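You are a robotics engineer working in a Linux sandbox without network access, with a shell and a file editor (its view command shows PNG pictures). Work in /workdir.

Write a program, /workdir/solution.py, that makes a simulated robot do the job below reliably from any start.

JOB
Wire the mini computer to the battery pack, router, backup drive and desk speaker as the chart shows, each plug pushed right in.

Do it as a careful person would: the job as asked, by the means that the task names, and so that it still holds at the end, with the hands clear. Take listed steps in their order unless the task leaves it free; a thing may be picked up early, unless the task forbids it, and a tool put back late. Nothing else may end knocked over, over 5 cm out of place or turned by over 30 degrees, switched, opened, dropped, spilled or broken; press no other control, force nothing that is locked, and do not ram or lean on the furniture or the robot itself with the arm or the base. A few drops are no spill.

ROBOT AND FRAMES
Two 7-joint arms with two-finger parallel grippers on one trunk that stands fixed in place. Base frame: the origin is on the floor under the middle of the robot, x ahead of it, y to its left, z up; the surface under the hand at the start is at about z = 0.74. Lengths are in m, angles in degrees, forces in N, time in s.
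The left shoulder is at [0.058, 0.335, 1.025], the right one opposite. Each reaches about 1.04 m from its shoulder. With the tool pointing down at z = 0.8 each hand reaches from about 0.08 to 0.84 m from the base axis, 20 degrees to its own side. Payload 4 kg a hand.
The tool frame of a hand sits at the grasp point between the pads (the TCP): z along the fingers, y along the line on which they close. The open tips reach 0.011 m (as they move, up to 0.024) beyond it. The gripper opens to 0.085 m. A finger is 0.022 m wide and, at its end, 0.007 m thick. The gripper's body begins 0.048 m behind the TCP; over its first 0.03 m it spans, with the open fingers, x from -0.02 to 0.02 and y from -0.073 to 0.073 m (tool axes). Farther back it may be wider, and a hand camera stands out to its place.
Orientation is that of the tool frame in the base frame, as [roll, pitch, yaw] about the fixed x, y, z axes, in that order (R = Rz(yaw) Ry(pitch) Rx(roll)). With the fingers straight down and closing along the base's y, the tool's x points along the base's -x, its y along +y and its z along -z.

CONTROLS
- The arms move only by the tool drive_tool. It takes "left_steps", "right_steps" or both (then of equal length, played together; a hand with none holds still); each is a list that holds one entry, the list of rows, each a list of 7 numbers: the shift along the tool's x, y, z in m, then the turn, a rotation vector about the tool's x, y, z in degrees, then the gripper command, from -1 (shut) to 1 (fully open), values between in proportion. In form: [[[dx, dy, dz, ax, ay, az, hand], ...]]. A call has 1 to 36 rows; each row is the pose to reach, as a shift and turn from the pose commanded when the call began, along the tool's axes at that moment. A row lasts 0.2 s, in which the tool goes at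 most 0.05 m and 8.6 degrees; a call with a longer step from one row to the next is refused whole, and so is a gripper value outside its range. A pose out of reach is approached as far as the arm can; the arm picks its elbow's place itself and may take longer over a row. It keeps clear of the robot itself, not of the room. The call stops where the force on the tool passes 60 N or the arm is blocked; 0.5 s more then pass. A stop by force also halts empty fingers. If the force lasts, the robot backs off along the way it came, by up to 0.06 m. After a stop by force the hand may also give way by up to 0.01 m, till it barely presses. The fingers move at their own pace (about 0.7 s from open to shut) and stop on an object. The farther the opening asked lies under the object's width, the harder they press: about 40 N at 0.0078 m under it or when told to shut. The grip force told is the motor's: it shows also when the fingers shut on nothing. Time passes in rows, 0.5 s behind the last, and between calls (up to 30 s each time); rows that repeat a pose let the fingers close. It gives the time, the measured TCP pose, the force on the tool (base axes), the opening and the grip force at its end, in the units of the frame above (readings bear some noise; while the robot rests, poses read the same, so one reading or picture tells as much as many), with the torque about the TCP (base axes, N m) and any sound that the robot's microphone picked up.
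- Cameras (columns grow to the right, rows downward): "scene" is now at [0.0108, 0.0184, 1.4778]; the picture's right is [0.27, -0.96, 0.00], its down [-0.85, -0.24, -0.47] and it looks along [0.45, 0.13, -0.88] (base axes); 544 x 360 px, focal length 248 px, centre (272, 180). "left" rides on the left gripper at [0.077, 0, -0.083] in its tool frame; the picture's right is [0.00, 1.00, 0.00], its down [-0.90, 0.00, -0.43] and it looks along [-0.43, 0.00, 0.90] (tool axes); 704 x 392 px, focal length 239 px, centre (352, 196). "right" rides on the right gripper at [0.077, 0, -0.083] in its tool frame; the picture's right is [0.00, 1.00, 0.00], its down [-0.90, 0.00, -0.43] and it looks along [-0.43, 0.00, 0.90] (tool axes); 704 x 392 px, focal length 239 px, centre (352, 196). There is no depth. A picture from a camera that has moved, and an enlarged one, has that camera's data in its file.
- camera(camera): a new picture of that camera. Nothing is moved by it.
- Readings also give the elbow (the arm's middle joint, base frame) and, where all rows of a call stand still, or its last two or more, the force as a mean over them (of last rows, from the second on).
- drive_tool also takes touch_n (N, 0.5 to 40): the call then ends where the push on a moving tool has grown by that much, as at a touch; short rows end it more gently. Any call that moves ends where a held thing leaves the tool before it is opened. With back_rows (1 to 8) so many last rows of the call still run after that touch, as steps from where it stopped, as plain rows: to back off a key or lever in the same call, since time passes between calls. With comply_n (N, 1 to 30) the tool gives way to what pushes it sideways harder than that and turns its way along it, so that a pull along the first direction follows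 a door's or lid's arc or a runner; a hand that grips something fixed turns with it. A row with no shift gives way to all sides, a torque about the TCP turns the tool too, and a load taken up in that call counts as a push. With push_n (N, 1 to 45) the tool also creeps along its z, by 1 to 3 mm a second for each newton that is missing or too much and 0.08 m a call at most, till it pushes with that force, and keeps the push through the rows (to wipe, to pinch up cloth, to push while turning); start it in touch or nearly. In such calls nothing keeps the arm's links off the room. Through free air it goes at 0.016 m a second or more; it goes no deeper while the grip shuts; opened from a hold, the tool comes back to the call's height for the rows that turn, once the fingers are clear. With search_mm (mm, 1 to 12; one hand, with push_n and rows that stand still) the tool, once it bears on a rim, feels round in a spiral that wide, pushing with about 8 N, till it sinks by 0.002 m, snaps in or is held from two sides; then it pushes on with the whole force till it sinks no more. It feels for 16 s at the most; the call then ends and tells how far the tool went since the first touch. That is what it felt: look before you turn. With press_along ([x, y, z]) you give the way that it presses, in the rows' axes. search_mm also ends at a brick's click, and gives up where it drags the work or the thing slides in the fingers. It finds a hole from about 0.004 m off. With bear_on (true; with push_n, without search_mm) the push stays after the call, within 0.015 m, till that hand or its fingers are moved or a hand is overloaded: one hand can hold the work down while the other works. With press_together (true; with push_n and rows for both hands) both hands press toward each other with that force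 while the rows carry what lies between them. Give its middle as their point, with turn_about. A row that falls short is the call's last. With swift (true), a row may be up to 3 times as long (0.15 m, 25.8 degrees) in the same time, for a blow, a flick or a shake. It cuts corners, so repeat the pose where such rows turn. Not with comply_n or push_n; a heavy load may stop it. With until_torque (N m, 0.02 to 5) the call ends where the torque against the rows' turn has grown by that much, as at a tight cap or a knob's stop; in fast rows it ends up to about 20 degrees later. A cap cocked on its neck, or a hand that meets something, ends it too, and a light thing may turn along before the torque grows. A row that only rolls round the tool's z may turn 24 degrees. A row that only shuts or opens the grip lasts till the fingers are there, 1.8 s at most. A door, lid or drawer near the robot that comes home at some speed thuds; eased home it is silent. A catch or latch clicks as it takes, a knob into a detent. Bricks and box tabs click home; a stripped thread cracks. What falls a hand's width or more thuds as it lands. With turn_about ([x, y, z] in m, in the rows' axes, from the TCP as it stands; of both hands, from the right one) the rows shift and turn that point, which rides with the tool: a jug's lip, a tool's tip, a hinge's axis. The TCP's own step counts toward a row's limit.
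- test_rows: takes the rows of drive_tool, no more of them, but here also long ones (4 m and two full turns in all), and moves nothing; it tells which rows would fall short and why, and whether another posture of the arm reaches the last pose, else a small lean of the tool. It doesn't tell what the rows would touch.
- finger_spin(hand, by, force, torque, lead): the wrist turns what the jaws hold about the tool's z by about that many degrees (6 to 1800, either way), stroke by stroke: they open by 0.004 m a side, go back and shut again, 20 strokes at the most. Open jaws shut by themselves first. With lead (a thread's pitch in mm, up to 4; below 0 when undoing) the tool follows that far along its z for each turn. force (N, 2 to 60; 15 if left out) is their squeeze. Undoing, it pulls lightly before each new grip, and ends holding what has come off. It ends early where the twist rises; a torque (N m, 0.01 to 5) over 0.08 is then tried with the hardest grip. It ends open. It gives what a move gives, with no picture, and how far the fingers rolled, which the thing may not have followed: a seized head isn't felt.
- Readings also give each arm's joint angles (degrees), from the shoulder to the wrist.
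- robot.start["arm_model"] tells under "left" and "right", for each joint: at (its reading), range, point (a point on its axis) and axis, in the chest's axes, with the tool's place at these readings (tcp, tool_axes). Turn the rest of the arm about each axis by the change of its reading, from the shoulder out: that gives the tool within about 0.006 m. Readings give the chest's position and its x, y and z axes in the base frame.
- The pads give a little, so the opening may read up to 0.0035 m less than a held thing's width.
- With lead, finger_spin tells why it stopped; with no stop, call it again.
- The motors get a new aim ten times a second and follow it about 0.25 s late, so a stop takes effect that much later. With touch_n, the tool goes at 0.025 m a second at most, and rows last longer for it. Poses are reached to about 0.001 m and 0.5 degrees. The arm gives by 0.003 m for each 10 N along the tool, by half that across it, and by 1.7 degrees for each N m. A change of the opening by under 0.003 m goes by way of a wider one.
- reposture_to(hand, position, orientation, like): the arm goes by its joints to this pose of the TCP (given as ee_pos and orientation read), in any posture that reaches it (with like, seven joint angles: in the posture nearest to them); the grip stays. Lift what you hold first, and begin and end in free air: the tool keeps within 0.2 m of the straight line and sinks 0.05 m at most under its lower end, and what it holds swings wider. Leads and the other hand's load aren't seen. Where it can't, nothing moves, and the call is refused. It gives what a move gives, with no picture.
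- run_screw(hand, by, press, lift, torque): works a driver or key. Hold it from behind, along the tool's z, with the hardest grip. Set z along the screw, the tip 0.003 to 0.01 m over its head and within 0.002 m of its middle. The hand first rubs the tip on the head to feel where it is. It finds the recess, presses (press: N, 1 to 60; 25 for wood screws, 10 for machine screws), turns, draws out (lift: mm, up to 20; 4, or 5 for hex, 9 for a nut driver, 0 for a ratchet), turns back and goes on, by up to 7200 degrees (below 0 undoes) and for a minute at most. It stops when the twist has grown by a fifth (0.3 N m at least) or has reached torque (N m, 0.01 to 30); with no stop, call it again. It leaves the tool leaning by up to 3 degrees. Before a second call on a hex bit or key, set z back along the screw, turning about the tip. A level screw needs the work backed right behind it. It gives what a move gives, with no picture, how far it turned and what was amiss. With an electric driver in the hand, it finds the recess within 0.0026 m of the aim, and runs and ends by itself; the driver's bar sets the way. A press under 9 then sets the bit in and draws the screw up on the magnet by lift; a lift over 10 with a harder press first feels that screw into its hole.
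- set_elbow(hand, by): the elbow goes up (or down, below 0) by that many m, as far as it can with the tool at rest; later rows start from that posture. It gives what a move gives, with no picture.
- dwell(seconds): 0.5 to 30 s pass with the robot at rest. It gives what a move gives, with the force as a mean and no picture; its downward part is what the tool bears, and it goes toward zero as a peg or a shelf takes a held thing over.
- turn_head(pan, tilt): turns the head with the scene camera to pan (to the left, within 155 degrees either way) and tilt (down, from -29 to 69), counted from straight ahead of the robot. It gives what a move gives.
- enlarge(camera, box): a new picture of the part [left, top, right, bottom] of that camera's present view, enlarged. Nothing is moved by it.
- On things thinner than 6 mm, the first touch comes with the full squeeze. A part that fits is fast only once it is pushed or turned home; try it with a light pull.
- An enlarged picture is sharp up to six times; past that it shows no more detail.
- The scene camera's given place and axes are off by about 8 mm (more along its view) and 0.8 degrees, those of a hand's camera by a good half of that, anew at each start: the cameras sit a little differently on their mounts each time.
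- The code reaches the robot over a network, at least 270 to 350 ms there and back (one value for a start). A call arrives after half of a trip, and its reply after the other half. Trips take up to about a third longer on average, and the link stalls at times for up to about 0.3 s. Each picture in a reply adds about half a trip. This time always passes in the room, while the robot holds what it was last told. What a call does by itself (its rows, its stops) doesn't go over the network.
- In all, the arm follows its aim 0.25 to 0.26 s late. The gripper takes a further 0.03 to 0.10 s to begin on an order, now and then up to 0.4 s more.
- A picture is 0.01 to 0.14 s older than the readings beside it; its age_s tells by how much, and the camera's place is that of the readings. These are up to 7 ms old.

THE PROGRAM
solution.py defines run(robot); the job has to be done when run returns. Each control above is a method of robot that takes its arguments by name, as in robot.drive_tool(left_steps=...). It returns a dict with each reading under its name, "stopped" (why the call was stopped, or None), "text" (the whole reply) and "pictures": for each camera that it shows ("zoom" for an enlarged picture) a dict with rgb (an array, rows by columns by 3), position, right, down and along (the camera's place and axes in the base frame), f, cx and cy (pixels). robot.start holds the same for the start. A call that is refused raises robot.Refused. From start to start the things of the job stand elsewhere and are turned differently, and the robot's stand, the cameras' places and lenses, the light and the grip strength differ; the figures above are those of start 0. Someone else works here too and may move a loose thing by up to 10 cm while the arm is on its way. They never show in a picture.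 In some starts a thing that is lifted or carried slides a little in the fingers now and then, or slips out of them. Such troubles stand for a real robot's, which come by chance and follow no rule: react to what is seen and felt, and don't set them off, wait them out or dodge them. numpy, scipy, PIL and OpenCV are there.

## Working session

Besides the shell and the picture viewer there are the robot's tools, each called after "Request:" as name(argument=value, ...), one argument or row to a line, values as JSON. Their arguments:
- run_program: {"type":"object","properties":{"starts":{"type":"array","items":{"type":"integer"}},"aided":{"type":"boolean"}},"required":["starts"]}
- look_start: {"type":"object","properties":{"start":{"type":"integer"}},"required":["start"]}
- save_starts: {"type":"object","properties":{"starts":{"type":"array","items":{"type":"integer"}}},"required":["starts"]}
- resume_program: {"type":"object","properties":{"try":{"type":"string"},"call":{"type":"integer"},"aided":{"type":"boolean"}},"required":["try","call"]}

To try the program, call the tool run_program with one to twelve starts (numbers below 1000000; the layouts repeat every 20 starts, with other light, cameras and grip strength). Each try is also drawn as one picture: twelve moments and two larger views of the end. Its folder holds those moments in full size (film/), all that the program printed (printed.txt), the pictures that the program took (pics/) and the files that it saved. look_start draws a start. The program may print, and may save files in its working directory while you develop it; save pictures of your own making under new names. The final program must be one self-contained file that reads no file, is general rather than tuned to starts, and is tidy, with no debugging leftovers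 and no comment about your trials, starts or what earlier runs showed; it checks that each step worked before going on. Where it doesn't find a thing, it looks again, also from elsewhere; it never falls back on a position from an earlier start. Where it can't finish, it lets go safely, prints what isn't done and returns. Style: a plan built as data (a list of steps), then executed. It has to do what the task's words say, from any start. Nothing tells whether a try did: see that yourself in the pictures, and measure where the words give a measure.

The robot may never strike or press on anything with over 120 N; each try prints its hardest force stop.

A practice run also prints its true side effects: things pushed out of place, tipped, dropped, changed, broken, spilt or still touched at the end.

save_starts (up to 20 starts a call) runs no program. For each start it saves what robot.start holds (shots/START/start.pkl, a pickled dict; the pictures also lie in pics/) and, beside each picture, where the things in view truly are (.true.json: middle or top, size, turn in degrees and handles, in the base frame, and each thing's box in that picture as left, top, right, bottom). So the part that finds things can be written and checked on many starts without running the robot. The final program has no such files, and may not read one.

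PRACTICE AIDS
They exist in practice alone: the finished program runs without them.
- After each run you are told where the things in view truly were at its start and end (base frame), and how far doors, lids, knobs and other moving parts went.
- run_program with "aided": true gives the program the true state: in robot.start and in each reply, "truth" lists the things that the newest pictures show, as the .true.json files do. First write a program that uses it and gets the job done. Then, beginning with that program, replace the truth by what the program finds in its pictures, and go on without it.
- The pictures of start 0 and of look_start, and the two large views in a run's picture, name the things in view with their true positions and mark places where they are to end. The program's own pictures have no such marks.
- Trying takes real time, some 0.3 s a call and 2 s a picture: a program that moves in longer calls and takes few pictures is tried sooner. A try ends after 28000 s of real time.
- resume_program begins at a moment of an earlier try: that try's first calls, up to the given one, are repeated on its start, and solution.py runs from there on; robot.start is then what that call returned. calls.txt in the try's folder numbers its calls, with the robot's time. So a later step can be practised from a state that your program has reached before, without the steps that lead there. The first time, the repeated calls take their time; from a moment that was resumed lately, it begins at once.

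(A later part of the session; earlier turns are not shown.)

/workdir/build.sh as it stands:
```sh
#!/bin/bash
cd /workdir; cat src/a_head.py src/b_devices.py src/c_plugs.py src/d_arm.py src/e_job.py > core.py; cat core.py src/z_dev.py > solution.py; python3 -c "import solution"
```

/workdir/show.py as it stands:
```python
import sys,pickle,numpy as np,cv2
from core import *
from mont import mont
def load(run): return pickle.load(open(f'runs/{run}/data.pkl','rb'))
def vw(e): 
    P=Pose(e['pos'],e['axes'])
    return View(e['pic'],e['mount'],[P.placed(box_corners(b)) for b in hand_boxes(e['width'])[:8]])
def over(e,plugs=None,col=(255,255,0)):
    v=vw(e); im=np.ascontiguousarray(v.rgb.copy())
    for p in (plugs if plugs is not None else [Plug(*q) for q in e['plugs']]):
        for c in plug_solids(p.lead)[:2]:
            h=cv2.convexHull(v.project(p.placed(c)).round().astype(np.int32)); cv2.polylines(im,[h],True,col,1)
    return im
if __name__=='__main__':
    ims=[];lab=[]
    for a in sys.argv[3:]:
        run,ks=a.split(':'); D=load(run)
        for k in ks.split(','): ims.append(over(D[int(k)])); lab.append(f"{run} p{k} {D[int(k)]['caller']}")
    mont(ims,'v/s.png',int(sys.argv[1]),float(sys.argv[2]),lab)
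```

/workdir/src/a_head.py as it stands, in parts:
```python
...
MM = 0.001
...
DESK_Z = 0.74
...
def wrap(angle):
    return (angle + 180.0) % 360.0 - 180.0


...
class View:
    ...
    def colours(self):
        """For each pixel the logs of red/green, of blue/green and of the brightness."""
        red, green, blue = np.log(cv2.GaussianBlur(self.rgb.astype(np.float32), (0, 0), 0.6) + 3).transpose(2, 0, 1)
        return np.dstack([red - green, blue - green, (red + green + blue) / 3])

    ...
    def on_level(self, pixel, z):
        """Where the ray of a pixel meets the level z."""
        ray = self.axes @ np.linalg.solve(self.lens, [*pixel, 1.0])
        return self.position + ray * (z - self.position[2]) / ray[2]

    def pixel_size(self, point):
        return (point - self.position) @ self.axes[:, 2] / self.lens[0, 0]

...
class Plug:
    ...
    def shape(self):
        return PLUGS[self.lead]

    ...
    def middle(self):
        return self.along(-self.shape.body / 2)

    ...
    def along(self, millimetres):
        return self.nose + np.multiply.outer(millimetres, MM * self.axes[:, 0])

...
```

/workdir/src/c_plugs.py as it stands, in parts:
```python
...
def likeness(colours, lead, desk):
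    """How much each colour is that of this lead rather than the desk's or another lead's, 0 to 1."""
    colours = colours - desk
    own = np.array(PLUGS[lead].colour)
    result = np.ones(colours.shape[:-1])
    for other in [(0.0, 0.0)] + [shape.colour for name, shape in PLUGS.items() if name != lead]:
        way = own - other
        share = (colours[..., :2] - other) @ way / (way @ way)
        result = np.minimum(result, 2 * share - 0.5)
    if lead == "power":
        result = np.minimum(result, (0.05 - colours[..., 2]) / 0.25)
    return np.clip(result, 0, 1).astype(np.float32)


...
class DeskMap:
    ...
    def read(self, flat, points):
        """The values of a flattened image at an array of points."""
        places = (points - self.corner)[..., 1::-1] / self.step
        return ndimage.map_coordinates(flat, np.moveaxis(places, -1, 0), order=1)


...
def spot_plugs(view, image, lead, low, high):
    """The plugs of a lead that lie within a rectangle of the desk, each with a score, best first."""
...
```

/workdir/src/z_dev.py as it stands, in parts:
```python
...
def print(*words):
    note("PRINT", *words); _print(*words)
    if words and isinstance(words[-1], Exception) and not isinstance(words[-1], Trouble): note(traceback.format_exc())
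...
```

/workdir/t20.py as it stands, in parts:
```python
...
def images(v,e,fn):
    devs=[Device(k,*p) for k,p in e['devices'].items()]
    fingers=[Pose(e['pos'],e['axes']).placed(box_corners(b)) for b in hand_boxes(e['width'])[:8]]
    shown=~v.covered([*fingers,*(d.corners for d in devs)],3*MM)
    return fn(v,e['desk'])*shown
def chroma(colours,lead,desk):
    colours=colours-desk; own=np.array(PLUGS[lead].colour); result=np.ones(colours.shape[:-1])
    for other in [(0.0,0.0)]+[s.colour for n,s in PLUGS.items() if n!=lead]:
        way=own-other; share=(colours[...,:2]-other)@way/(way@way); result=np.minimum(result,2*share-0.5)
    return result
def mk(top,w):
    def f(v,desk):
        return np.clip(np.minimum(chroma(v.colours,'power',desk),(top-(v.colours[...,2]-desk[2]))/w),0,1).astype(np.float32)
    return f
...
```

View /workdir/v/s.png

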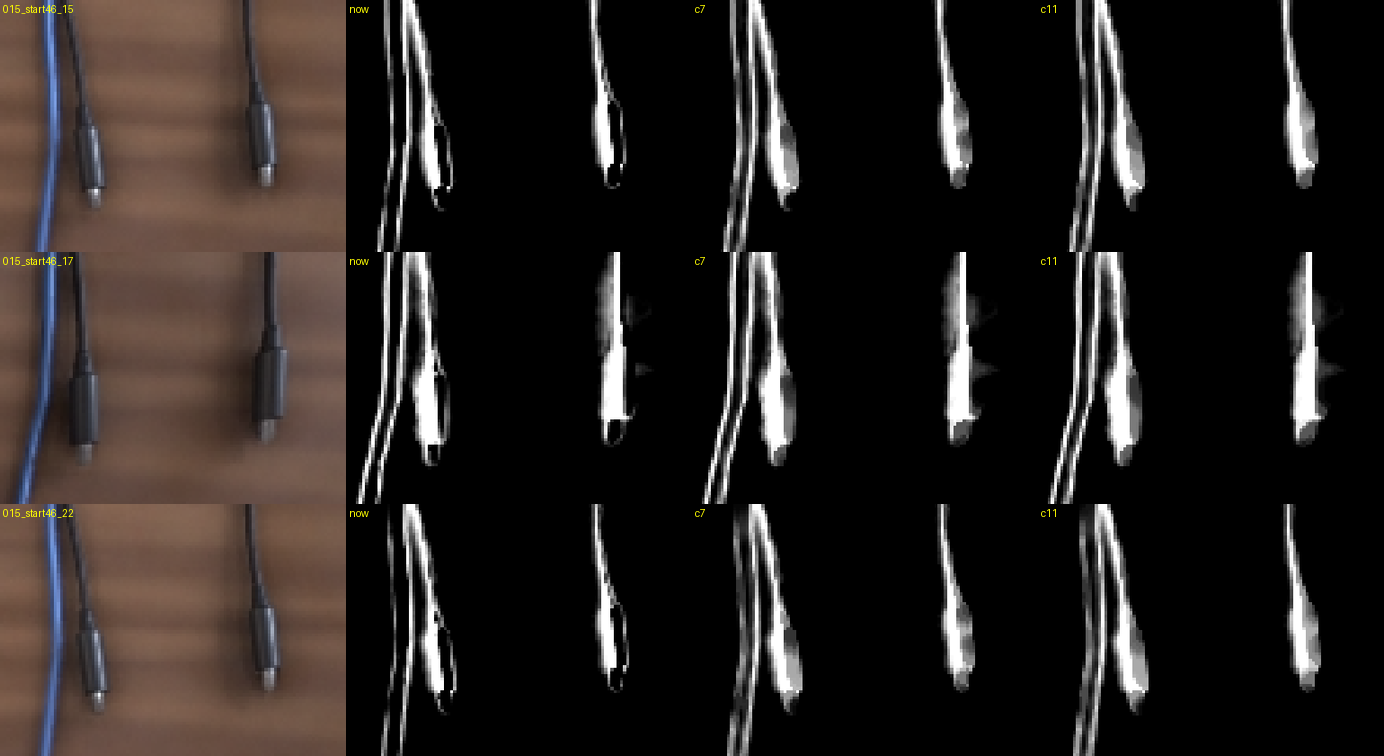

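```bash
cd /workdir && cat > t22.py <<'E'
from t20 import *
import re,os
def closed(mm):
    def f(v,desk):
        dark=likeness(v.colours,'power',desk)
        size=v.pixel_size(v.on_level(np.array(v.rgb.shape[1::-1])/2,DESK_Z))
        k=2*round(mm*MM/size/2)+1
        return np.minimum(np.clip(chroma(v.colours,'power',desk),0,1).astype(np.float32),cv2.morphologyEx(dark,cv2.MORPH_CLOSE,cv2.getStructuringElement(cv2.MORPH_ELLIPSE,(k,k))))
    return f
V={'now':mk(0.05,0.25),'3mm':closed(3),'5mm':closed(5),'7mm':closed(7)}
def one(f):
    e=pickle.load(open(f,'rb')); v=vw(e)
    c0=v.on_level(np.array(v.rgb.shape[1::-1])/2,DESK_Z)
    T=min([t for t in e['truth'] if t['name']=='power plug' and t['centre'][2]<0.76],key=lambda t:np.linalg.norm(t['centre']-c0))
    res={}
    for n,fn in V.items():
        c=spot_plugs(v,images(v,e,fn),'power',np.array(T['centre'][:2])-0.055,np.array(T['centre'][:2])+0.055)
        c=[(s,p) for s,p in c if np.linalg.norm(p.middle[:2]-T['centre'][:2])<0.012]
        if not c: res[n]=(0,9,9,9); continue
        s,p=c[0]; sh=p.shape; d=(T['centre']-p.along((sh.tip-sh.body-sh.sleeve)/2))@p.axes*1e3
        res[n]=(s,d[0],d[1],wrap(T['yaw']+90-p.yaw))
    return f,e['caller'],res
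if __name__=='__main__':
    if not glob.glob('/tmp/cl_*.pkl'):
      for f in sorted(glob.glob('runs/01[4-7]*/data.pkl')):
        run=f.split('/')[1]
        for k,e in enumerate(load(run)[:45]):
            if e['caller'] in('look_down','pick') and any(x.startswith('spotted power') for x in e['notes']): pickle.dump(e,open(f'/tmp/cl_{run}_{k}.pkl','wb'))
    from multiprocessing import Pool
    R=Pool(2).map(one,sorted(glob.glob('/tmp/cl_*.pkl')))
    for cal in('look_down','pick'):
      for n in V:
        a=np.array([r[n] for f,c,r in R if c==cal])
        print(cal,n,len(a),'score',np.percentile(a[:,0],[0,3,10,25,50]).round(2),'mean',a[:,1:].mean(0).round(2),'sd',a[:,1:].std(0).round(2),'max',np.abs(a[:,1:]).max(0).round(1))
    for f,c,r in R:
        if any(r[n][0]<0.72 for n in V): print(f[8:-4],c,*["%s %.2f %.1f %.1f %.1f"%(n,*r[n]) for n in V],sep='   ')
E
time OMP_NUM_THREADS=1 python3 t22.py
```

```text
look_down now 73 score [0.63 0.82 0.84 0.86 0.9 ] mean [-0.17 -0.58  0.34] sd [0.61 0.92 1.27] max [1.6 3.8 9. ]
look_down 3mm 73 score [0.82 0.86 0.88 0.9  0.91] mean [-0.25 -0.55  0.46] sd [0.65 0.83 0.65] max [1.6 2.8 2.3]
look_down 5mm 73 score [0.69 0.83 0.87 0.88 0.9 ] mean [-0.22 -0.54  0.5 ] sd [0.85 0.83 0.84] max [4.9 2.8 5.2]
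look_down 7mm 73 score [0.71 0.83 0.86 0.88 0.9 ] mean [-0.25 -0.54  0.56] sd [1.07 0.83 1.25] max [7.4 2.8 9.8]
pick now 60 score [0.9  0.91 0.93 0.93 0.95] mean [-0.88 -0.32  0.07] sd [0.57 0.9  0.36] max [2.  2.7 0.9]
pick 3mm 60 score [0.9  0.9  0.92 0.93 0.94] mean [-0.96 -0.32  0.07] sd [0.57 0.9  0.35] max [2.1 2.7 0.9]
pick 5mm 60 score [0.89 0.9  0.92 0.93 0.94] mean [-0.96 -0.32  0.07] sd [0.58 0.9  0.35] max [2.1 2.7 0.9]
pick 7mm 60 score [0.89 0.9  0.92 0.93 0.94] mean [-0.97 -0.32  0.07] sd [0.58 0.9  0.35] max [2.1 2.7 0.9]
016_start46_21   look_down   now 0.84 0.2 -1.7 1.5   3mm 0.82 0.3 -1.7 1.5   5mm 0.69 -4.9 -1.2 5.2   7mm 0.71 -7.4 -1.6 9.8
017_start86_23   look_down   now 0.63 0.7 -3.8 -9.0   3mm 0.91 1.2 -1.3 0.3   5mm 0.90 1.3 -1.3 0.2   7mm 0.90 1.4 -1.3 0.2
real	1m5.131s
user	1m59.524s
sys	0m3.303s
```

```bash
cd /workdir && python3 - <<'E'
p='src/c_plugs.py'; s=open(p).read()
old='''    if lead == "power":
        result = np.minimum(result, (0.05 - colours[..., 2]) / 0.25)
    return np.clip(result, 0, 1).astype(np.float32)
'''
new='''    if lead == "power":     # black, but for a narrow gleam between darker parts
        dark = np.minimum(result, (0.05 - colours[..., 2]) / 0.25)
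        disc = cv2.getStructuringElement(cv2.MORPH_ELLIPSE, (5, 5))
        result = np.minimum(result, cv2.morphologyEx(dark, cv2.MORPH_CLOSE, disc))
    return np.clip(result, 0, 1).astype(np.float32)
'''
assert old in s; open(p,'w').write(s.replace(old,new))
E
./build.sh; cat t14.py | head -40
```

```text
from show import *
import glob,re,collections,core
from multiprocessing import Pool
runs=sorted(glob.glob('runs/009*')+glob.glob('runs/01[013]*'))
class A: pass
def job(r):
    D=load(r[5:]); out=[]
    for k,e in enumerate(D):
        n=[x for x in e['notes'] if x.startswith(('loose','spotted'))]
        if not n or e["caller"]=="pick" or k>72 or n[0].split()[1] not in ("audio","network"): continue
        lead=n[0].split()[1]; v=vw(e); J=Job.__new__(Job); J.devices={k:Device(k,*d) for k,d in e['devices'].items()}; J.seated=e['seated']; J.desk_colour={'s':e['desk']}; arm=A(); arm.side='s'
        if e['desk'] is None: J.desk_colour['s']=desk_colour(v,J.devices[COMPUTER])
        S={}
        old=core.spot_plugs
        def sp(*a):
            r=old(*a); S.update({id(p):s for s,p in r}); return [(1,p) for s,p in r]
        core.spot_plugs=sp
        mid=np.array([J.devices[COMPUTER].x-0.17,e['pos'][1]])
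        P=J.loose_plugs(arm,v,lead,mid,np.array([0.2,0.34]) if e['caller']!='look_down' else np.array([0.2,0.1])); core.spot_plugs=old
        T=[np.array(t['centre']) for t in e['truth'] if t['name']==lead+' plug' and t['centre'][2]<0.76]
        s=PLUGS[lead]; real={}; false=[0]
        for p in P:
            c=p.along((s.tip-s.body-s.sleeve)/2); d=[np.linalg.norm(c-t) for t in T]
            if d and min(d)<0.007: real[int(np.argmin(d))]=max(real.get(int(np.argmin(d)),0),S[id(p)])
            else: false.append(S[id(p)])
        out.append((r[5:],k,lead,e['caller'],[real.get(i,0) for i in range(len(T)) if e['caller']!='look_down' or abs(T[i][1]-e['pos'][1])<0.04],max(false)))
    return out
if __name__=='__main__':
    R=sum(Pool(2).map(job,runs),[])
    for lead in ("audio","network"):
        S=[x for x in R if x[2]==lead]
        print(lead,len(S),'real',np.percentile(sum([x[4] for x in S],[]),[0,2,10,50]).round(2),'false',np.percentile([x[5] for x in S],[50,90,98,100]).round(2))
        for x in S:
            if min(x[4],default=1)<0.72 or x[5]>0.6: print('    ',*x[:4],np.round(x[4],2),round(float(x[5]),2))
```

Request:
run_program(
  starts=[40,41,42,43,44,45,47,49,50,51,53,54],
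  aided=true,
)

```text
start 40: the program ran to its end; ended at 692 s after 369 calls; force stops 0; side effects: none; picture: runs/018_start40/film.png
truly, at the start (base frame, m): power lead middle [0.385, 0.35, 0.742]; power plug middle [0.509, 0.308, 0.746], turned -127.0 degrees; power plug middle [0.461, 0.244, 0.746], turned -127.0 degrees; network lead middle [0.401, 0.009, 0.743]; network plug middle [0.522, 0.062, 0.746], turned -84.0 degrees; network plug middle [0.53, -0.018, 0.746], turned -84.0 degrees; data lead middle [0.335, -0.034, 0.743]; data plug middle [0.45, 0.028, 0.745], turned -80.0 degrees; data plug middle [0.464, -0.051, 0.745], turned -80.0 degrees; audio lead middle [0.364, -0.2, 0.742]; audio plug middle [0.495, -0.184, 0.745], turned -101.0 degrees; audio plug middle [0.48, -0.263, 0.745], turned -101.0 degrees; router middle [0.641, 0.171, 0.805], turned -93.0 degrees; backup drive middle [0.631, -0.226, 0.81], turned -104.0 degrees; wiring chart middle [0.781, -0.02, 1.033], turned -90.0 degrees; desk speaker middle [0.64, -0.358, 0.815], turned -83.0 degrees
truly, at the end (base frame, m): power lead middle [0.45, 0.166, 0.759]; power plug middle [0.567, 0.283, 0.779], turned -81.0 degrees; power plug middle [0.559, 0.054, 0.78], turned -89.0 degrees; network lead middle [0.446, 0.075, 0.759]; network plug middle [0.574, 0.144, 0.78], turned -92.0 degrees; network plug middle [0.561, 0.014, 0.78], turned -88.0 degrees; data lead middle [0.442, -0.107, 0.759]; data plug middle [0.56, -0.026, 0.78], turned -88.0 degrees; data plug middle [0.559, -0.208, 0.78], turned -104.0 degrees; audio lead middle [0.467, -0.221, 0.762]; audio plug middle [0.564, -0.066, 0.78], turned -88.0 degrees; audio plug middle [0.569, -0.366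, 0.78], turned -83.0 degrees; desk calendar middle [0.587, -0.595, 0.85], turned -90.0 degrees; note pack middle [0.442, -0.55, 0.785], turned -90.0 degrees; basket divider middle [0.527, -0.595, 0.788], turned 0.0 degrees; tab pack middle [0.442, -0.65, 0.785], turned -90.0 degrees
Done: all four leads are plugged in at both ends.

start 41: the program ran to its end; ended at 618 s after 304 calls; force stops 0; side effects: none; picture: runs/018_start41/film.png
truly, at the start (base frame, m): power lead middle [0.369, 0.274, 0.742]; power plug middle [0.498, 0.292, 0.746], turned -100.0 degrees; power plug middle [0.485, 0.213, 0.746], turned -100.0 degrees; network lead middle [0.332, 0.088, 0.743]; network plug middle [0.46, 0.121, 0.746], turned -93.0 degrees; network plug middle [0.456, 0.042, 0.746], turned -93.0 degrees; data lead middle [0.393, -0.029, 0.742]; data plug middle [0.523, -0.034, 0.745], turned -110.0 degrees; data plug middle [0.496, -0.109, 0.745], turned -110.0 degrees; audio lead middle [0.382, -0.352, 0.742]; audio plug middle [0.507, -0.309, 0.745], turned -89.0 degrees; audio plug middle [0.509, -0.389, 0.745], turned -89.0 degrees; backup drive middle [0.628, -0.206, 0.81], turned -86.0 degrees; desk speaker middle [0.632, -0.357, 0.815], turned -83.0 degrees; router middle [0.634, 0.163, 0.805], turned -87.0 degrees; wiring chart middle [0.781, -0.02, 1.033], turned -90.0 degrees
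truly, at the end (base frame, m): power lead middle [0.454, 0.166, 0.761]; power plug middle [0.562, 0.285, 0.78], turned -90.0 degrees; power plug middle [0.569, 0.052, 0.78], turned -91.0 degrees; network lead middle [0.446, 0.08, 0.759]; network plug middle [0.566, 0.132, 0.78], turned -87.0 degrees; network plug middle [0.57, 0.012, 0.78], turned -91.0 degrees; data lead middle [0.444, -0.117, 0.758]; data plug middle [0.568, -0.029, 0.78], turned -89.0 degrees; data plug middle [0.553, -0.211, 0.78], turned -86.0 degrees; audio lead middle [0.465, -0.219, 0.763]; audio plug middle [0.569, -0.069, 0.78], turned -90.0 degrees; audio plug middle [0.56, -0.366, 0.78], turned -83.0 degrees; desk calendar middle [0.587, -0.595, 0.85], turned -90.0 degrees; note pack middle [0.442, -0.55, 0.785], turned -90.0 degrees; basket divider middle [0.527, -0.595, 0.788], turned 0.0 degrees; tab pack middle [0.442, -0.65, 0.785], turned -90.0 degrees
Done: all four leads are plugged in at both ends.

start 42: the program ran to its end; ended at 654 s after 324 calls; force stops 0; side effects: none; picture: runs/018_start42/film.png
truly, at the start (base frame, m): power lead middle [0.49, 0.245, 0.742]; power plug middle [0.596, 0.321, 0.746], turned -72.0 degrees; power plug middle [0.621, 0.245, 0.746], turned -72.0 degrees; network lead middle [0.447, 0.046, 0.743]; network plug middle [0.572, 0.087, 0.746], turned -89.0 degrees; network plug middle [0.573, 0.007, 0.746], turned -89.0 degrees; data lead middle [0.418, 0.009, 0.742]; data plug middle [0.542, 0.048, 0.745], turned -90.0 degrees; data plug middle [0.541, -0.032, 0.745], turned -90.0 degrees; audio lead middle [0.444, -0.195, 0.742]; audio plug middle [0.557, -0.125, 0.745], turned -76.0 degrees; audio plug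 middle [0.576, -0.202, 0.745], turned -76.0 degrees; backup drive middle [0.733, -0.16, 0.81], turned -83.0 degrees; desk speaker middle [0.739, -0.296, 0.815], turned -99.0 degrees; note pack middle [0.542, -0.5, 0.785], turned -90.0 degrees; desk calendar middle [0.687, -0.545, 0.85], turned -90.0 degrees
truly, at the end (base frame, m): power lead middle [0.548, 0.226, 0.759]; power plug middle [0.642, 0.353, 0.78], turned -91.0 degrees; power plug middle [0.672, 0.11, 0.78], turned -91.0 degrees; network lead middle [0.552, 0.139, 0.759]; network plug middle [0.675, 0.205, 0.78], turned -93.0 degrees; network plug middle [0.673, 0.07, 0.78], turned -90.0 degrees; data lead middle [0.55, -0.068, 0.759]; data plug middle [0.673, 0.03, 0.78], turned -90.0 degrees; data plug middle [0.658, -0.169, 0.78], turned -84.0 degrees; audio lead middle [0.564, -0.142, 0.759]; audio plug middle [0.675, -0.01, 0.78], turned -89.0 degrees; audio plug middle [0.668, -0.284, 0.78], turned -99.0 degrees; note pack middle [0.542, -0.5, 0.785], turned -90.0 degrees; felt wiper middle [0.452, -0.55, 0.765], turned -90.0 degrees; tab pack middle [0.542, -0.6, 0.785], turned -90.0 degrees; desk calendar middle [0.687, -0.545, 0.85], turned -90.0 degrees
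Done: all four leads are plugged in at both ends.

start 43: the program ran to its end; ended at 656 s after 324 calls; force stops 0; side effects: none; picture: runs/018_start43/film.png
truly, at the start (base frame, m): power lead middle [0.294, 0.109, 0.742]; power plug middle [0.413, 0.161, 0.746], turned -84.0 degrees; power plug middle [0.421, 0.081, 0.746], turned -84.0 degrees; network lead middle [0.336, -0.095, 0.743]; network plug middle [0.454, -0.036, 0.746], turned -81.0 degrees; network plug middle [0.466, -0.115, 0.746], turned -81.0 degrees; data lead middle [0.294, -0.218, 0.742]; data plug middle [0.418, -0.179, 0.745], turned -91.0 degrees; data plug middle [0.417, -0.259, 0.745], turned -91.0 degrees; audio lead middle [0.322, -0.463, 0.742]; audio plug middle [0.441, -0.405, 0.745], turned -82.0 degrees; audio plug middle [0.453, -0.485, 0.745], turned -82.0 degrees; desk speaker middle [0.59, -0.419, 0.815], turned -88.0 degrees; backup drive middle [0.586, -0.301, 0.81], turned -102.0 degrees; router middle [0.577, 0.078, 0.805], turned -89.0 degrees; mini computer middle [0.577, -0.112, 0.779], turned -88.0 degrees
truly, at the end (base frame, m): power lead middle [0.386, 0.074, 0.759]; power plug middle [0.498, 0.189, 0.78], turned -85.0 degrees; power plug middle [0.501, -0.035, 0.78], turned -89.0 degrees; network lead middle [0.382, -0.018, 0.759]; network plug middle [0.506, 0.049, 0.78], turned -89.0 degrees; network plug middle [0.503, -0.075, 0.78], turned -88.0 degrees; data lead middle [0.39, -0.201, 0.759]; data plug middle [0.503, -0.115, 0.78], turned -88.0 degrees; data plug middle [0.513, -0.288, 0.78], turned -101.0 degrees; audio lead middle [0.404, -0.293, 0.76]; audio plug middle [0.506, -0.155, 0.78], turned -88.0 degrees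; audio plug middle [0.518, -0.422, 0.78], turned -88.0 degrees; desk calendar middle [0.537, -0.695, 0.85], turned -90.0 degrees; note pack middle [0.392, -0.65, 0.785], turned -90.0 degrees; basket divider middle [0.477, -0.695, 0.788], turned 0.0 degrees; desk speaker middle [0.59, -0.419, 0.815], turned -88.0 degrees
Done: all four leads are plugged in at both ends.

start 44: the program ran to its end; ended at 677 s after 344 calls; force stops 0; side effects: none; picture: runs/018_start44/film.png
truly, at the start (base frame, m): power lead middle [0.228, 0.162, 0.742]; power plug middle [0.348, 0.213, 0.746], turned -85.0 degrees; power plug middle [0.355, 0.133, 0.746], turned -85.0 degrees; network lead middle [0.323, -0.007, 0.743]; network plug middle [0.434, 0.064, 0.746], turned -75.0 degrees; network plug middle [0.455, -0.013, 0.746], turned -75.0 degrees; data lead middle [0.283, -0.144, 0.742]; data plug middle [0.402, -0.091, 0.745], turned -84.0 degrees; data plug middle [0.41, -0.17, 0.745], turned -84.0 degrees; audio lead middle [0.328, -0.292, 0.742]; audio plug middle [0.453, -0.246, 0.745], turned -87.0 degrees; audio plug middle [0.456, -0.326, 0.745], turned -87.0 degrees; router middle [0.57, 0.117, 0.805], turned -93.0 degrees; desk speaker middle [0.579, -0.389, 0.815], turned -105.0 degrees; backup drive middle [0.579, -0.27, 0.81], turned -89.0 degrees; wiring chart middle [0.731, -0.07, 1.033], turned -90.0 degrees
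truly, at the end (base frame, m): power lead middle [0.407, 0.131, 0.761]; power plug middle [0.52, 0.251, 0.78], turned -89.0 degrees; power plug middle [0.515, 0.008, 0.78], turned -89.0 degrees; network lead middle [0.386, 0.021, 0.758]; network plug middle [0.497, 0.094, 0.78], turned -93.0 degrees; network plug middle [0.518, -0.032, 0.78], turned -89.0 degrees; data lead middle [0.395, -0.169, 0.76]; data plug middle [0.516, -0.073, 0.78], turned -87.0 degrees; data plug middle [0.504, -0.271, 0.78], turned -89.0 degrees; audio lead middle [0.404, -0.233, 0.76]; audio plug middle [0.519, -0.112, 0.78], turned -88.0 degrees; audio plug middle [0.509, -0.37, 0.78], turned -105.0 degrees; desk calendar middle [0.537, -0.645, 0.85], turned -90.0 degrees; note pack middle [0.392, -0.6, 0.785], turned -90.0 degrees; basket divider middle [0.477, -0.645, 0.788], turned 0.0 degrees; desk speaker middle [0.579, -0.389, 0.815], turned -105.0 degrees
Done: all four leads are plugged in at both ends.

start 45: the program ran to its end; ended at 638 s after 323 calls; force stops 0; side effects: none; picture: runs/018_start45/film.png
truly, at the start (base frame, m): power lead middle [0.462, 0.295, 0.742]; power plug middle [0.59, 0.271, 0.746], turned -119.0 degrees; power plug middle [0.551, 0.201, 0.746], turned -119.0 degrees; network lead middle [0.465, -0.004, 0.743]; network plug middle [0.549, 0.097, 0.746], turned -57.0 degrees; network plug middle [0.592, 0.03, 0.746], turned -57.0 degrees; data lead middle [0.451, -0.142, 0.742]; data plug middle [0.567, -0.082, 0.745], turned -81.0 degrees; data plug middle [0.58, -0.161, 0.745], turned -81.0 degrees; audio lead middle [0.402, -0.265, 0.742]; audio plug middle [0.525, -0.217, 0.745], turned -86.0 degrees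; audio plug middle [0.53, -0.296, 0.745], turned -86.0 degrees; backup drive middle [0.743, -0.208, 0.81], turned -97.0 degrees; desk speaker middle [0.724, -0.346, 0.815], turned -90.0 degrees; mini computer middle [0.739, -0.01, 0.779], turned -90.0 degrees; wiring chart middle [0.882, -0.023, 1.033], turned -89.0 degrees
truly, at the end (base frame, m): power lead middle [0.546, 0.172, 0.758]; power plug middle [0.65, 0.29, 0.78], turned -82.0 degrees; power plug middle [0.668, 0.07, 0.779], turned -91.0 degrees; network lead middle [0.549, 0.1, 0.759]; network plug middle [0.674, 0.169, 0.78], turned -93.0 degrees; network plug middle [0.669, 0.03, 0.78], turned -91.0 degrees; data lead middle [0.552, -0.103, 0.759]; data plug middle [0.667, -0.01, 0.78], turned -90.0 degrees; data plug middle [0.669, -0.199, 0.78], turned -97.0 degrees; audio lead middle [0.559, -0.195, 0.762]; audio plug middle [0.668, -0.05, 0.78], turned -90.0 degrees; audio plug middle [0.652, -0.345, 0.78], turned -90.0 degrees; note pack middle [0.542, -0.55, 0.785], turned -90.0 degrees; felt wiper middle [0.452, -0.6, 0.765], turned -90.0 degrees; tab pack middle [0.542, -0.65, 0.785], turned -90.0 degrees; desk calendar middle [0.687, -0.595, 0.85], turned -90.0 degrees
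Done: all four leads are plugged in at both ends.

start 47: the program ran to its end; ended at 647 s after 321 calls; force stops 0; side effects: none; picture: runs/018_start47/film.png
truly, at the start (base frame, m): power lead middle [0.4, 0.233, 0.742]; power plug middle [0.526, 0.202, 0.746], turned -122.0 degrees; power plug middle [0.484, 0.134, 0.746], turned -122.0 degrees; network lead middle [0.332, -0.029, 0.743]; network plug middle [0.457, 0.013, 0.746], turned -89.0 degrees; network plug middle [0.458, -0.067, 0.746], turned -89.0 degrees; data lead middle [0.343, -0.238, 0.742]; data plug middle [0.455, -0.173, 0.745], turned -78.0 degrees; data plug middle [0.472, -0.251, 0.745], turned -78.0 degrees; audio lead middle [0.357, -0.414, 0.742]; audio plug middle [0.484, -0.376, 0.745], turned -91.0 degrees; audio plug middle [0.483, -0.455, 0.745], turned -91.0 degrees; desk speaker middle [0.638, -0.424, 0.815], turned -82.0 degrees; backup drive middle [0.62, -0.303, 0.81], turned -93.0 degrees; desk calendar middle [0.587, -0.695, 0.85], turned -90.0 degrees; router middle [0.63, 0.085, 0.805], turned -75.0 degrees
truly, at the end (base frame, m): power lead middle [0.449, 0.084, 0.76]; power plug middle [0.562, 0.205, 0.78], turned -91.0 degrees; power plug middle [0.554, -0.044, 0.78], turned -92.0 degrees; network lead middle [0.442, -0.031, 0.759]; network plug middle [0.572, 0.04, 0.781], turned -75.0 degrees; network plug middle [0.555, -0.084, 0.78], turned -91.0 degrees; data lead middle [0.431, -0.209, 0.759]; data plug middle [0.552, -0.124, 0.78], turned -90.0 degrees; data plug middle [0.545, -0.299, 0.78], turned -93.0 degrees; audio lead middle [0.454, -0.305, 0.762]; audio plug middle [0.554, -0.164, 0.78], turned -91.0 degrees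; audio plug middle [0.566, -0.434, 0.78], turned -82.0 degrees; desk calendar middle [0.587, -0.695, 0.85], turned -90.0 degrees; note pack middle [0.442, -0.65, 0.785], turned -90.0 degrees; basket divider middle [0.527, -0.695, 0.788], turned 0.0 degrees; tab pack middle [0.442, -0.75, 0.785], turned -90.0 degrees
Done: all four leads are plugged in at both ends.

start 49: the program ran to its end; ended at 630 s after 323 calls; force stops 0; side effects: none; picture: runs/018_start49/film.png
truly, at the start (base frame, m): power lead middle [0.293, 0.26, 0.742]; power plug middle [0.423, 0.265, 0.746], turned -106.0 degrees; power plug middle [0.401, 0.188, 0.746], turned -106.0 degrees; network lead middle [0.306, 0.029, 0.743]; network plug middle [0.434, 0.061, 0.746], turned -94.0 degrees; network plug middle [0.429, -0.019, 0.746], turned -94.0 degrees; data lead middle [0.347, -0.177, 0.742]; data plug middle [0.433, -0.08, 0.745], turned -60.0 degrees; data plug middle [0.474, -0.148, 0.745], turned -60.0 degrees; audio lead middle [0.268, -0.417, 0.742]; audio plug middle [0.356, -0.317, 0.745], turned -59.0 degrees; audio plug middle [0.397, -0.386, 0.745], turned -59.0 degrees; router middle [0.584, 0.125, 0.805], turned -82.0 degrees; battery pack middle [0.567, 0.257, 0.797], turned -91.0 degrees; backup drive middle [0.59, -0.25, 0.81], turned -77.0 degrees; wiring chart middle [0.731, -0.07, 1.033], turned -90.0 degrees
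truly, at the end (base frame, m): power lead middle [0.385, 0.121, 0.76]; power plug middle [0.492, 0.234, 0.78], turned -91.0 degrees; power plug middle [0.504, 0.012, 0.78], turned -91.0 degrees; network lead middle [0.392, 0.023, 0.759]; network plug middle [0.522, 0.087, 0.78], turned -82.0 degrees; network plug middle [0.507, -0.029, 0.78], turned -90.0 degrees; data lead middle [0.398, -0.178, 0.758]; data plug middle [0.505, -0.069, 0.78], turned -88.0 degrees; data plug middle [0.518, -0.267, 0.779], turned -77.0 degrees; audio lead middle [0.407, -0.256, 0.762]; audio plug middle [0.508, -0.109, 0.78], turned -89.0 degrees; audio plug middle [0.511, -0.394, 0.78], turned -84.0 degrees; desk calendar middle [0.537, -0.645, 0.85], turned -90.0 degrees; note pack middle [0.392, -0.6, 0.785], turned -90.0 degrees; basket divider middle [0.477, -0.645, 0.788], turned 0.0 degrees; desk speaker middle [0.583, -0.387, 0.815], turned -84.0 degrees
Done: all four leads are plugged in at both ends.

start 50: the program ran to its end; ended at 682 s after 349 calls; force stops 0; side effects: none; picture: runs/018_start50/film.png
truly, at the start (base frame, m): power lead middle [0.447, 0.191, 0.742]; power plug middle [0.561, 0.255, 0.746], turned -79.0 degrees; power plug middle [0.577, 0.176, 0.746], turned -79.0 degrees; network lead middle [0.453, -0.028, 0.743]; network plug middle [0.563, 0.045, 0.746], turned -73.0 degrees; network plug middle [0.585, -0.032, 0.746], turned -75.0 degrees; data lead middle [0.456, -0.128, 0.744]; data plug middle [0.585, -0.118, 0.745], turned -105.0 degrees; data plug middle [0.567, -0.196, 0.745], turned -106.0 degrees; audio lead middle [0.474, -0.364, 0.742]; audio plug middle [0.553, -0.258, 0.745], turned -54.0 degrees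; audio plug middle [0.6, -0.323, 0.745], turned -54.0 degrees; backup drive middle [0.732, -0.24, 0.81], turned -78.0 degrees; router middle [0.738, 0.137, 0.805], turned -87.0 degrees
truly, at the end (base frame, m): power lead middle [0.548, 0.126, 0.759]; power plug middle [0.662, 0.247, 0.78], turned -87.0 degrees; power plug middle [0.654, 0.009, 0.78], turned -88.0 degrees; network lead middle [0.543, 0.034, 0.759]; network plug middle [0.673, 0.104, 0.78], turned -86.0 degrees; network plug middle [0.657, -0.031, 0.78], turned -88.0 degrees; data lead middle [0.543, -0.173, 0.759]; data plug middle [0.657, -0.072, 0.78], turned -86.0 degrees; data plug middle [0.66, -0.256, 0.78], turned -78.0 degrees; audio lead middle [0.557, -0.255, 0.762]; audio plug middle [0.662, -0.111, 0.78], turned -87.0 degrees; audio plug middle [0.662, -0.389, 0.78], turned -83.0 degrees; note pack middle [0.542, -0.6, 0.785], turned -90.0 degrees; felt wiper middle [0.452, -0.65, 0.765], turned -90.0 degrees; tab pack middle [0.542, -0.7, 0.785], turned -90.0 degrees; desk calendar middle [0.687, -0.645, 0.85], turned -90.0 degrees
Done: all four leads are plugged in at both ends.

start 51: the program ran to its end; ended at 605 s after 313 calls; force stops 0; side effects: none; picture: runs/018_start51/film.png
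truly, at the start (base frame, m): power lead middle [0.304, 0.31, 0.742]; power plug middle [0.432, 0.336, 0.746], turned -96.0 degrees; power plug middle [0.423, 0.257, 0.746], turned -96.0 degrees; network lead middle [0.332, 0.129, 0.743]; network plug middle [0.451, 0.186, 0.746], turned -82.0 degrees; network plug middle [0.462, 0.107, 0.746], turned -82.0 degrees; data lead middle [0.328, -0.048, 0.742]; data plug middle [0.457, -0.07, 0.745], turned -118.0 degrees; data plug middle [0.42, -0.14, 0.745], turned -118.0 degrees; audio lead middle [0.313, -0.318, 0.742]; audio plug middle [0.422, -0.243, 0.745], turned -73.0 degrees; audio plug middle [0.446, -0.319, 0.745], turned -73.0 degrees; router middle [0.585, 0.192, 0.805], turned -91.0 degrees; wiring chart middle [0.739, -0.019, 1.033], turned -90.0 degrees; battery pack middle [0.597, 0.325, 0.797], turned -90.0 degrees; mini computer middle [0.581, -0.011, 0.779], turned -85.0 degrees
truly, at the end (base frame, m): power lead middle [0.403, 0.169, 0.76]; power plug middle [0.522, 0.299, 0.78], turned -89.0 degrees; power plug middle [0.499, 0.062, 0.779], turned -85.0 degrees; network lead middle [0.395, 0.122, 0.758]; network plug middle [0.517, 0.164, 0.78], turned -90.0 degrees; network plug middle [0.504, 0.023, 0.78], turned -87.0 degrees; data lead middle [0.387, -0.107, 0.759]; data plug middle [0.506, -0.018, 0.78], turned -84.0 degrees; data plug middle [0.503, -0.196, 0.78], turned -92.0 degrees; audio lead middle [0.403, -0.198, 0.762]; audio plug middle [0.513, -0.057, 0.78], turned -85.0 degrees; audio plug middle [0.504, -0.346, 0.78], turned -98.0 degrees; desk calendar middle [0.537, -0.595, 0.85], turned -90.0 degrees; note pack middle [0.392, -0.55, 0.785], turned -90.0 degrees; basket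 divider middle [0.477, -0.595, 0.788], turned 0.0 degrees; desk speaker middle [0.576, -0.357, 0.815], turned -99.0 degrees
Done: all four leads are plugged in at both ends.

start 53: the program ran to its end; ended at 603 s after 300 calls; force stops 0; side effects: none; picture: runs/018_start53/film.png
truly, at the start (base frame, m): power lead middle [0.396, 0.251, 0.742]; power plug middle [0.526, 0.26, 0.746], turned -104.0 degrees; power plug middle [0.506, 0.182, 0.746], turned -104.0 degrees; network lead middle [0.449, 0.044, 0.743]; network plug middle [0.57, 0.095, 0.746], turned -85.0 degrees; network plug middle [0.578, 0.015, 0.746], turned -85.0 degrees; data lead middle [0.449, -0.112, 0.742]; data plug middle [0.576, -0.088, 0.745], turned -97.0 degrees; data plug middle [0.567, -0.167, 0.745], turned -97.0 degrees; audio lead middle [0.408, -0.351, 0.742]; audio plug middle [0.499, -0.255, 0.745], turned -61.0 degrees; audio plug middle [0.538, -0.325, 0.745], turned -61.0 degrees; router middle [0.697, 0.185, 0.805], turned -90.0 degrees; backup drive middle [0.692, -0.203, 0.81], turned -104.0 degrees; desk speaker middle [0.679, -0.333, 0.815], turned -84.0 degrees; battery pack middle [0.695, 0.321, 0.797], turned -88.0 degrees
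truly, at the end (base frame, m): power lead middle [0.511, 0.173, 0.759]; power plug middle [0.622, 0.293, 0.779], turned -88.0 degrees; power plug middle [0.622, 0.051, 0.78], turned -90.0 degrees; network lead middle [0.503, 0.08, 0.759]; network plug middle [0.625, 0.158, 0.78], turned -90.0 degrees; network plug middle [0.624, 0.011, 0.78], turned -90.0 degrees; data lead middle [0.501, -0.101, 0.759]; data plug middle [0.621, -0.03, 0.78], turned -89.0 degrees; data plug middle [0.619, -0.185, 0.78], turned -104.0 degrees; audio lead middle [0.511, -0.205, 0.76]; audio plug middle [0.625, -0.069, 0.78], turned -90.0 degrees; audio plug middle [0.607, -0.34, 0.78], turned -84.0 degrees; note pack middle [0.492, -0.55, 0.785], turned -90.0 degrees; desk calendar middle [0.637, -0.595, 0.85], turned -90.0 degrees; tab pack middle [0.492, -0.65, 0.785], turned -90.0 degrees; basket divider middle [0.577, -0.595, 0.788], turned 0.0 degrees
Done: all four leads are plugged in at both ends.

start 54: the program ran to its end; ended at 645 s after 322 calls; force stops 0; side effects: none; picture: runs/018_start54/film.png
truly, at the start (base frame, m): power lead middle [0.451, 0.187, 0.742]; power plug middle [0.537, 0.284, 0.746], turned -60.0 degrees; power plug middle [0.578, 0.215, 0.746], turned -60.0 degrees; network lead middle [0.438, -0.041, 0.743]; network plug middle [0.531, 0.053, 0.746], turned -63.0 degrees; network plug middle [0.568, -0.018, 0.746], turned -63.0 degrees; data lead middle [0.476, -0.176, 0.742]; data plug middle [0.56, -0.076, 0.745], turned -58.0 degrees; data plug middle [0.602, -0.144, 0.745], turned -58.0 degrees; audio lead middle [0.486, -0.326, 0.742]; audio plug middle [0.616, -0.349, 0.745], turned -118.0 degrees; audio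 plug middle [0.579, -0.42, 0.745], turned -118.0 degrees; router middle [0.733, 0.127, 0.805], turned -85.0 degrees; battery pack middle [0.725, 0.278, 0.797], turned -90.0 degrees; mini computer middle [0.744, -0.073, 0.779], turned -91.0 degrees; wiring chart middle [0.881, -0.07, 1.033], turned -90.0 degrees
truly, at the end (base frame, m): power lead middle [0.551, 0.126, 0.759]; power plug middle [0.65, 0.252, 0.78], turned -90.0 degrees; power plug middle [0.671, 0.008, 0.78], turned -91.0 degrees; network lead middle [0.549, 0.024, 0.759]; network plug middle [0.672, 0.093, 0.78], turned -85.0 degrees; network plug middle [0.672, -0.032, 0.78], turned -91.0 degrees; data lead middle [0.554, -0.165, 0.759]; data plug middle [0.67, -0.072, 0.78], turned -90.0 degrees; data plug middle [0.67, -0.259, 0.78], turned -88.0 degrees; audio lead middle [0.562, -0.239, 0.761]; audio plug middle [0.672, -0.112, 0.78], turned -90.0 degrees; audio plug middle [0.674, -0.366, 0.78], turned -91.0 degrees; note pack middle [0.542, -0.6, 0.785], turned -90.0 degrees; felt wiper middle [0.452, -0.65, 0.765], turned -90.0 degrees; tab pack middle [0.542, -0.7, 0.785], turned -90.0 degrees; desk calendar middle [0.687, -0.645, 0.85], turned -90.0 degrees
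Done: all four leads are plugged in at both ends.
```

```bash
cd /workdir && python3 brief.py 018; cp -r src src_v2b
```

```text
== 018_start40 692s 369 calls cal ['18 0.0862', '20 0.0748'] loc>=0.72 inhand sh>=0.84 dx<=1.5 dp<=1.8 seat sh>=0.94 dx -1.8..1.2 ey -0.2 slides 3
   true last8: along -2.5..1.6 side<=1.0 yaw<=3 tilt<=2 Done: 
== 018_start41 618s 304 calls cal ['20 0.0692', '20 0.036'] loc>=0.77 inhand sh>=0.56 dx<=0.9 dp<=4.1 seat sh>=0.98 dx -0.9..1.2 ey -1.0 slides 0
   true last8: along -1.9..0.7 side<=1.3 yaw<=2 tilt<=1 Done: 
== 018_start42 654s 324 calls cal ['20 0.0851', '19 0.054'] loc>=0.76 inhand sh>=0.80 dx<=1.3 dp<=1.7 seat sh>=0.99 dx -1.6..1.1 ey -0.1 slides 1
   true last8: along -2.5..1.0 side<=1.0 yaw<=3 tilt<=1 Done: 
== 018_start43 655s 324 calls cal ['20 0.0613', '16 0.0491'] loc>=0.72 inhand sh>=0.71 dx<=1.7 dp<=3.0 seat sh>=0.99 dx -0.9..1.2 ey 1.1 slides 1
   true last8: along -2.2..0.9 side<=0.5 yaw<=1 tilt<=1 Done: 
== 018_start44 677s 344 calls cal ['19 0.0712', '18 0.0529'] loc>=0.74 inhand sh>=0.69 dx<=1.5 dp<=2.7 seat sh>=1.00 dx -1.4..1.0 ey -0.5 slides 2
   true last8: along -2.7..0.5 side<=1.4 yaw<=2 tilt<=1 Done: 
== 018_start45 637s 323 calls cal ['20 0.0544', '20 0.0401'] loc>=0.77 inhand sh>=0.68 dx<=2.1 dp<=2.8 seat sh>=0.99 dx -1.1..1.1 ey 0.8 slides 2
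   true last8: along -2.5..1.0 side<=1.1 yaw<=3 tilt<=3 Done: 
== 018_start47 646s 321 calls cal ['20 0.0519', '20 0.0777'] loc>=0.73 inhand sh>=0.61 dx<=0.9 dp<=2.6 seat sh>=0.87 dx -1.1..1.1 ey 0.1 slides 1
   true last8: along -1.7..0.7 side<=1.4 yaw<=3 tilt<=2 Done: 
== 018_start49 630s 323 calls cal ['19 0.0574', '19 0.031'] loc>=0.74 inhand sh>=0.74 dx<=1.3 dp<=3.6 seat sh>=0.97 dx -0.8..1.3 ey 0.3 slides 1
   true last8: along -2.0..1.0 side<=1.5 yaw<=3 tilt<=2 Done: 
   c262 p60 can't take
== 018_start50 682s 349 calls cal ['20 0.0515', '20 0.0484'] loc>=0.74 inhand sh>=0.82 dx<=0.8 dp<=1.4 seat sh>=0.98 dx -1.5..1.3 ey 1.0 slides 3
   true last8: along -1.6..1.6 side<=1.1 yaw<=2 tilt<=1 Done: 
== 018_start51 605s 313 calls cal ['20 0.0461', '20 0.0673'] loc>=0.76 inhand sh>=0.70 dx<=1.7 dp<=3.0 seat sh>=0.99 dx -1.0..1.0 ey 0.9 slides 0
   true last8: along -2.4..1.2 side<=1.0 yaw<=2 tilt<=3 Done: 
== 018_start53 603s 300 calls cal ['15 0.0771', '19 0.0759'] loc>=0.74 inhand sh>=0.76 dx<=1.0 dp<=2.1 seat sh>=0.98 dx -1.3..1.0 ey -0.8 slides 0
   true last8: along -2.5..1.0 side<=1.0 yaw<=1 tilt<=3 Done: 
   c52 p17 PUSH True n=8 F=17 [-2.2 -0.3  0.1] [-0.3  0.3  0.4]-0 [2.7 0.3 0.3]2 [3.5 0.3 0.5]3 [ 5.3  0.1 -0.6]7 [ 6.9  0.1 -1.6]11 [ 8.6  0.1 -2. ]14 [11.7 -0.6 -1.6]14 [13.7 -0.5
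== 018_start54 644s 322 calls cal ['18 0.0322', '20 0.0971'] loc>=0.74 inhand sh>=0.67 dx<=1.0 dp<=2.5 seat sh>=0.99 dx -0.7..0.9 ey 0.1 slides 3
   true last8: along -2.2..1.0 side<=1.1 yaw<=4 tilt<=1 Done: 
```

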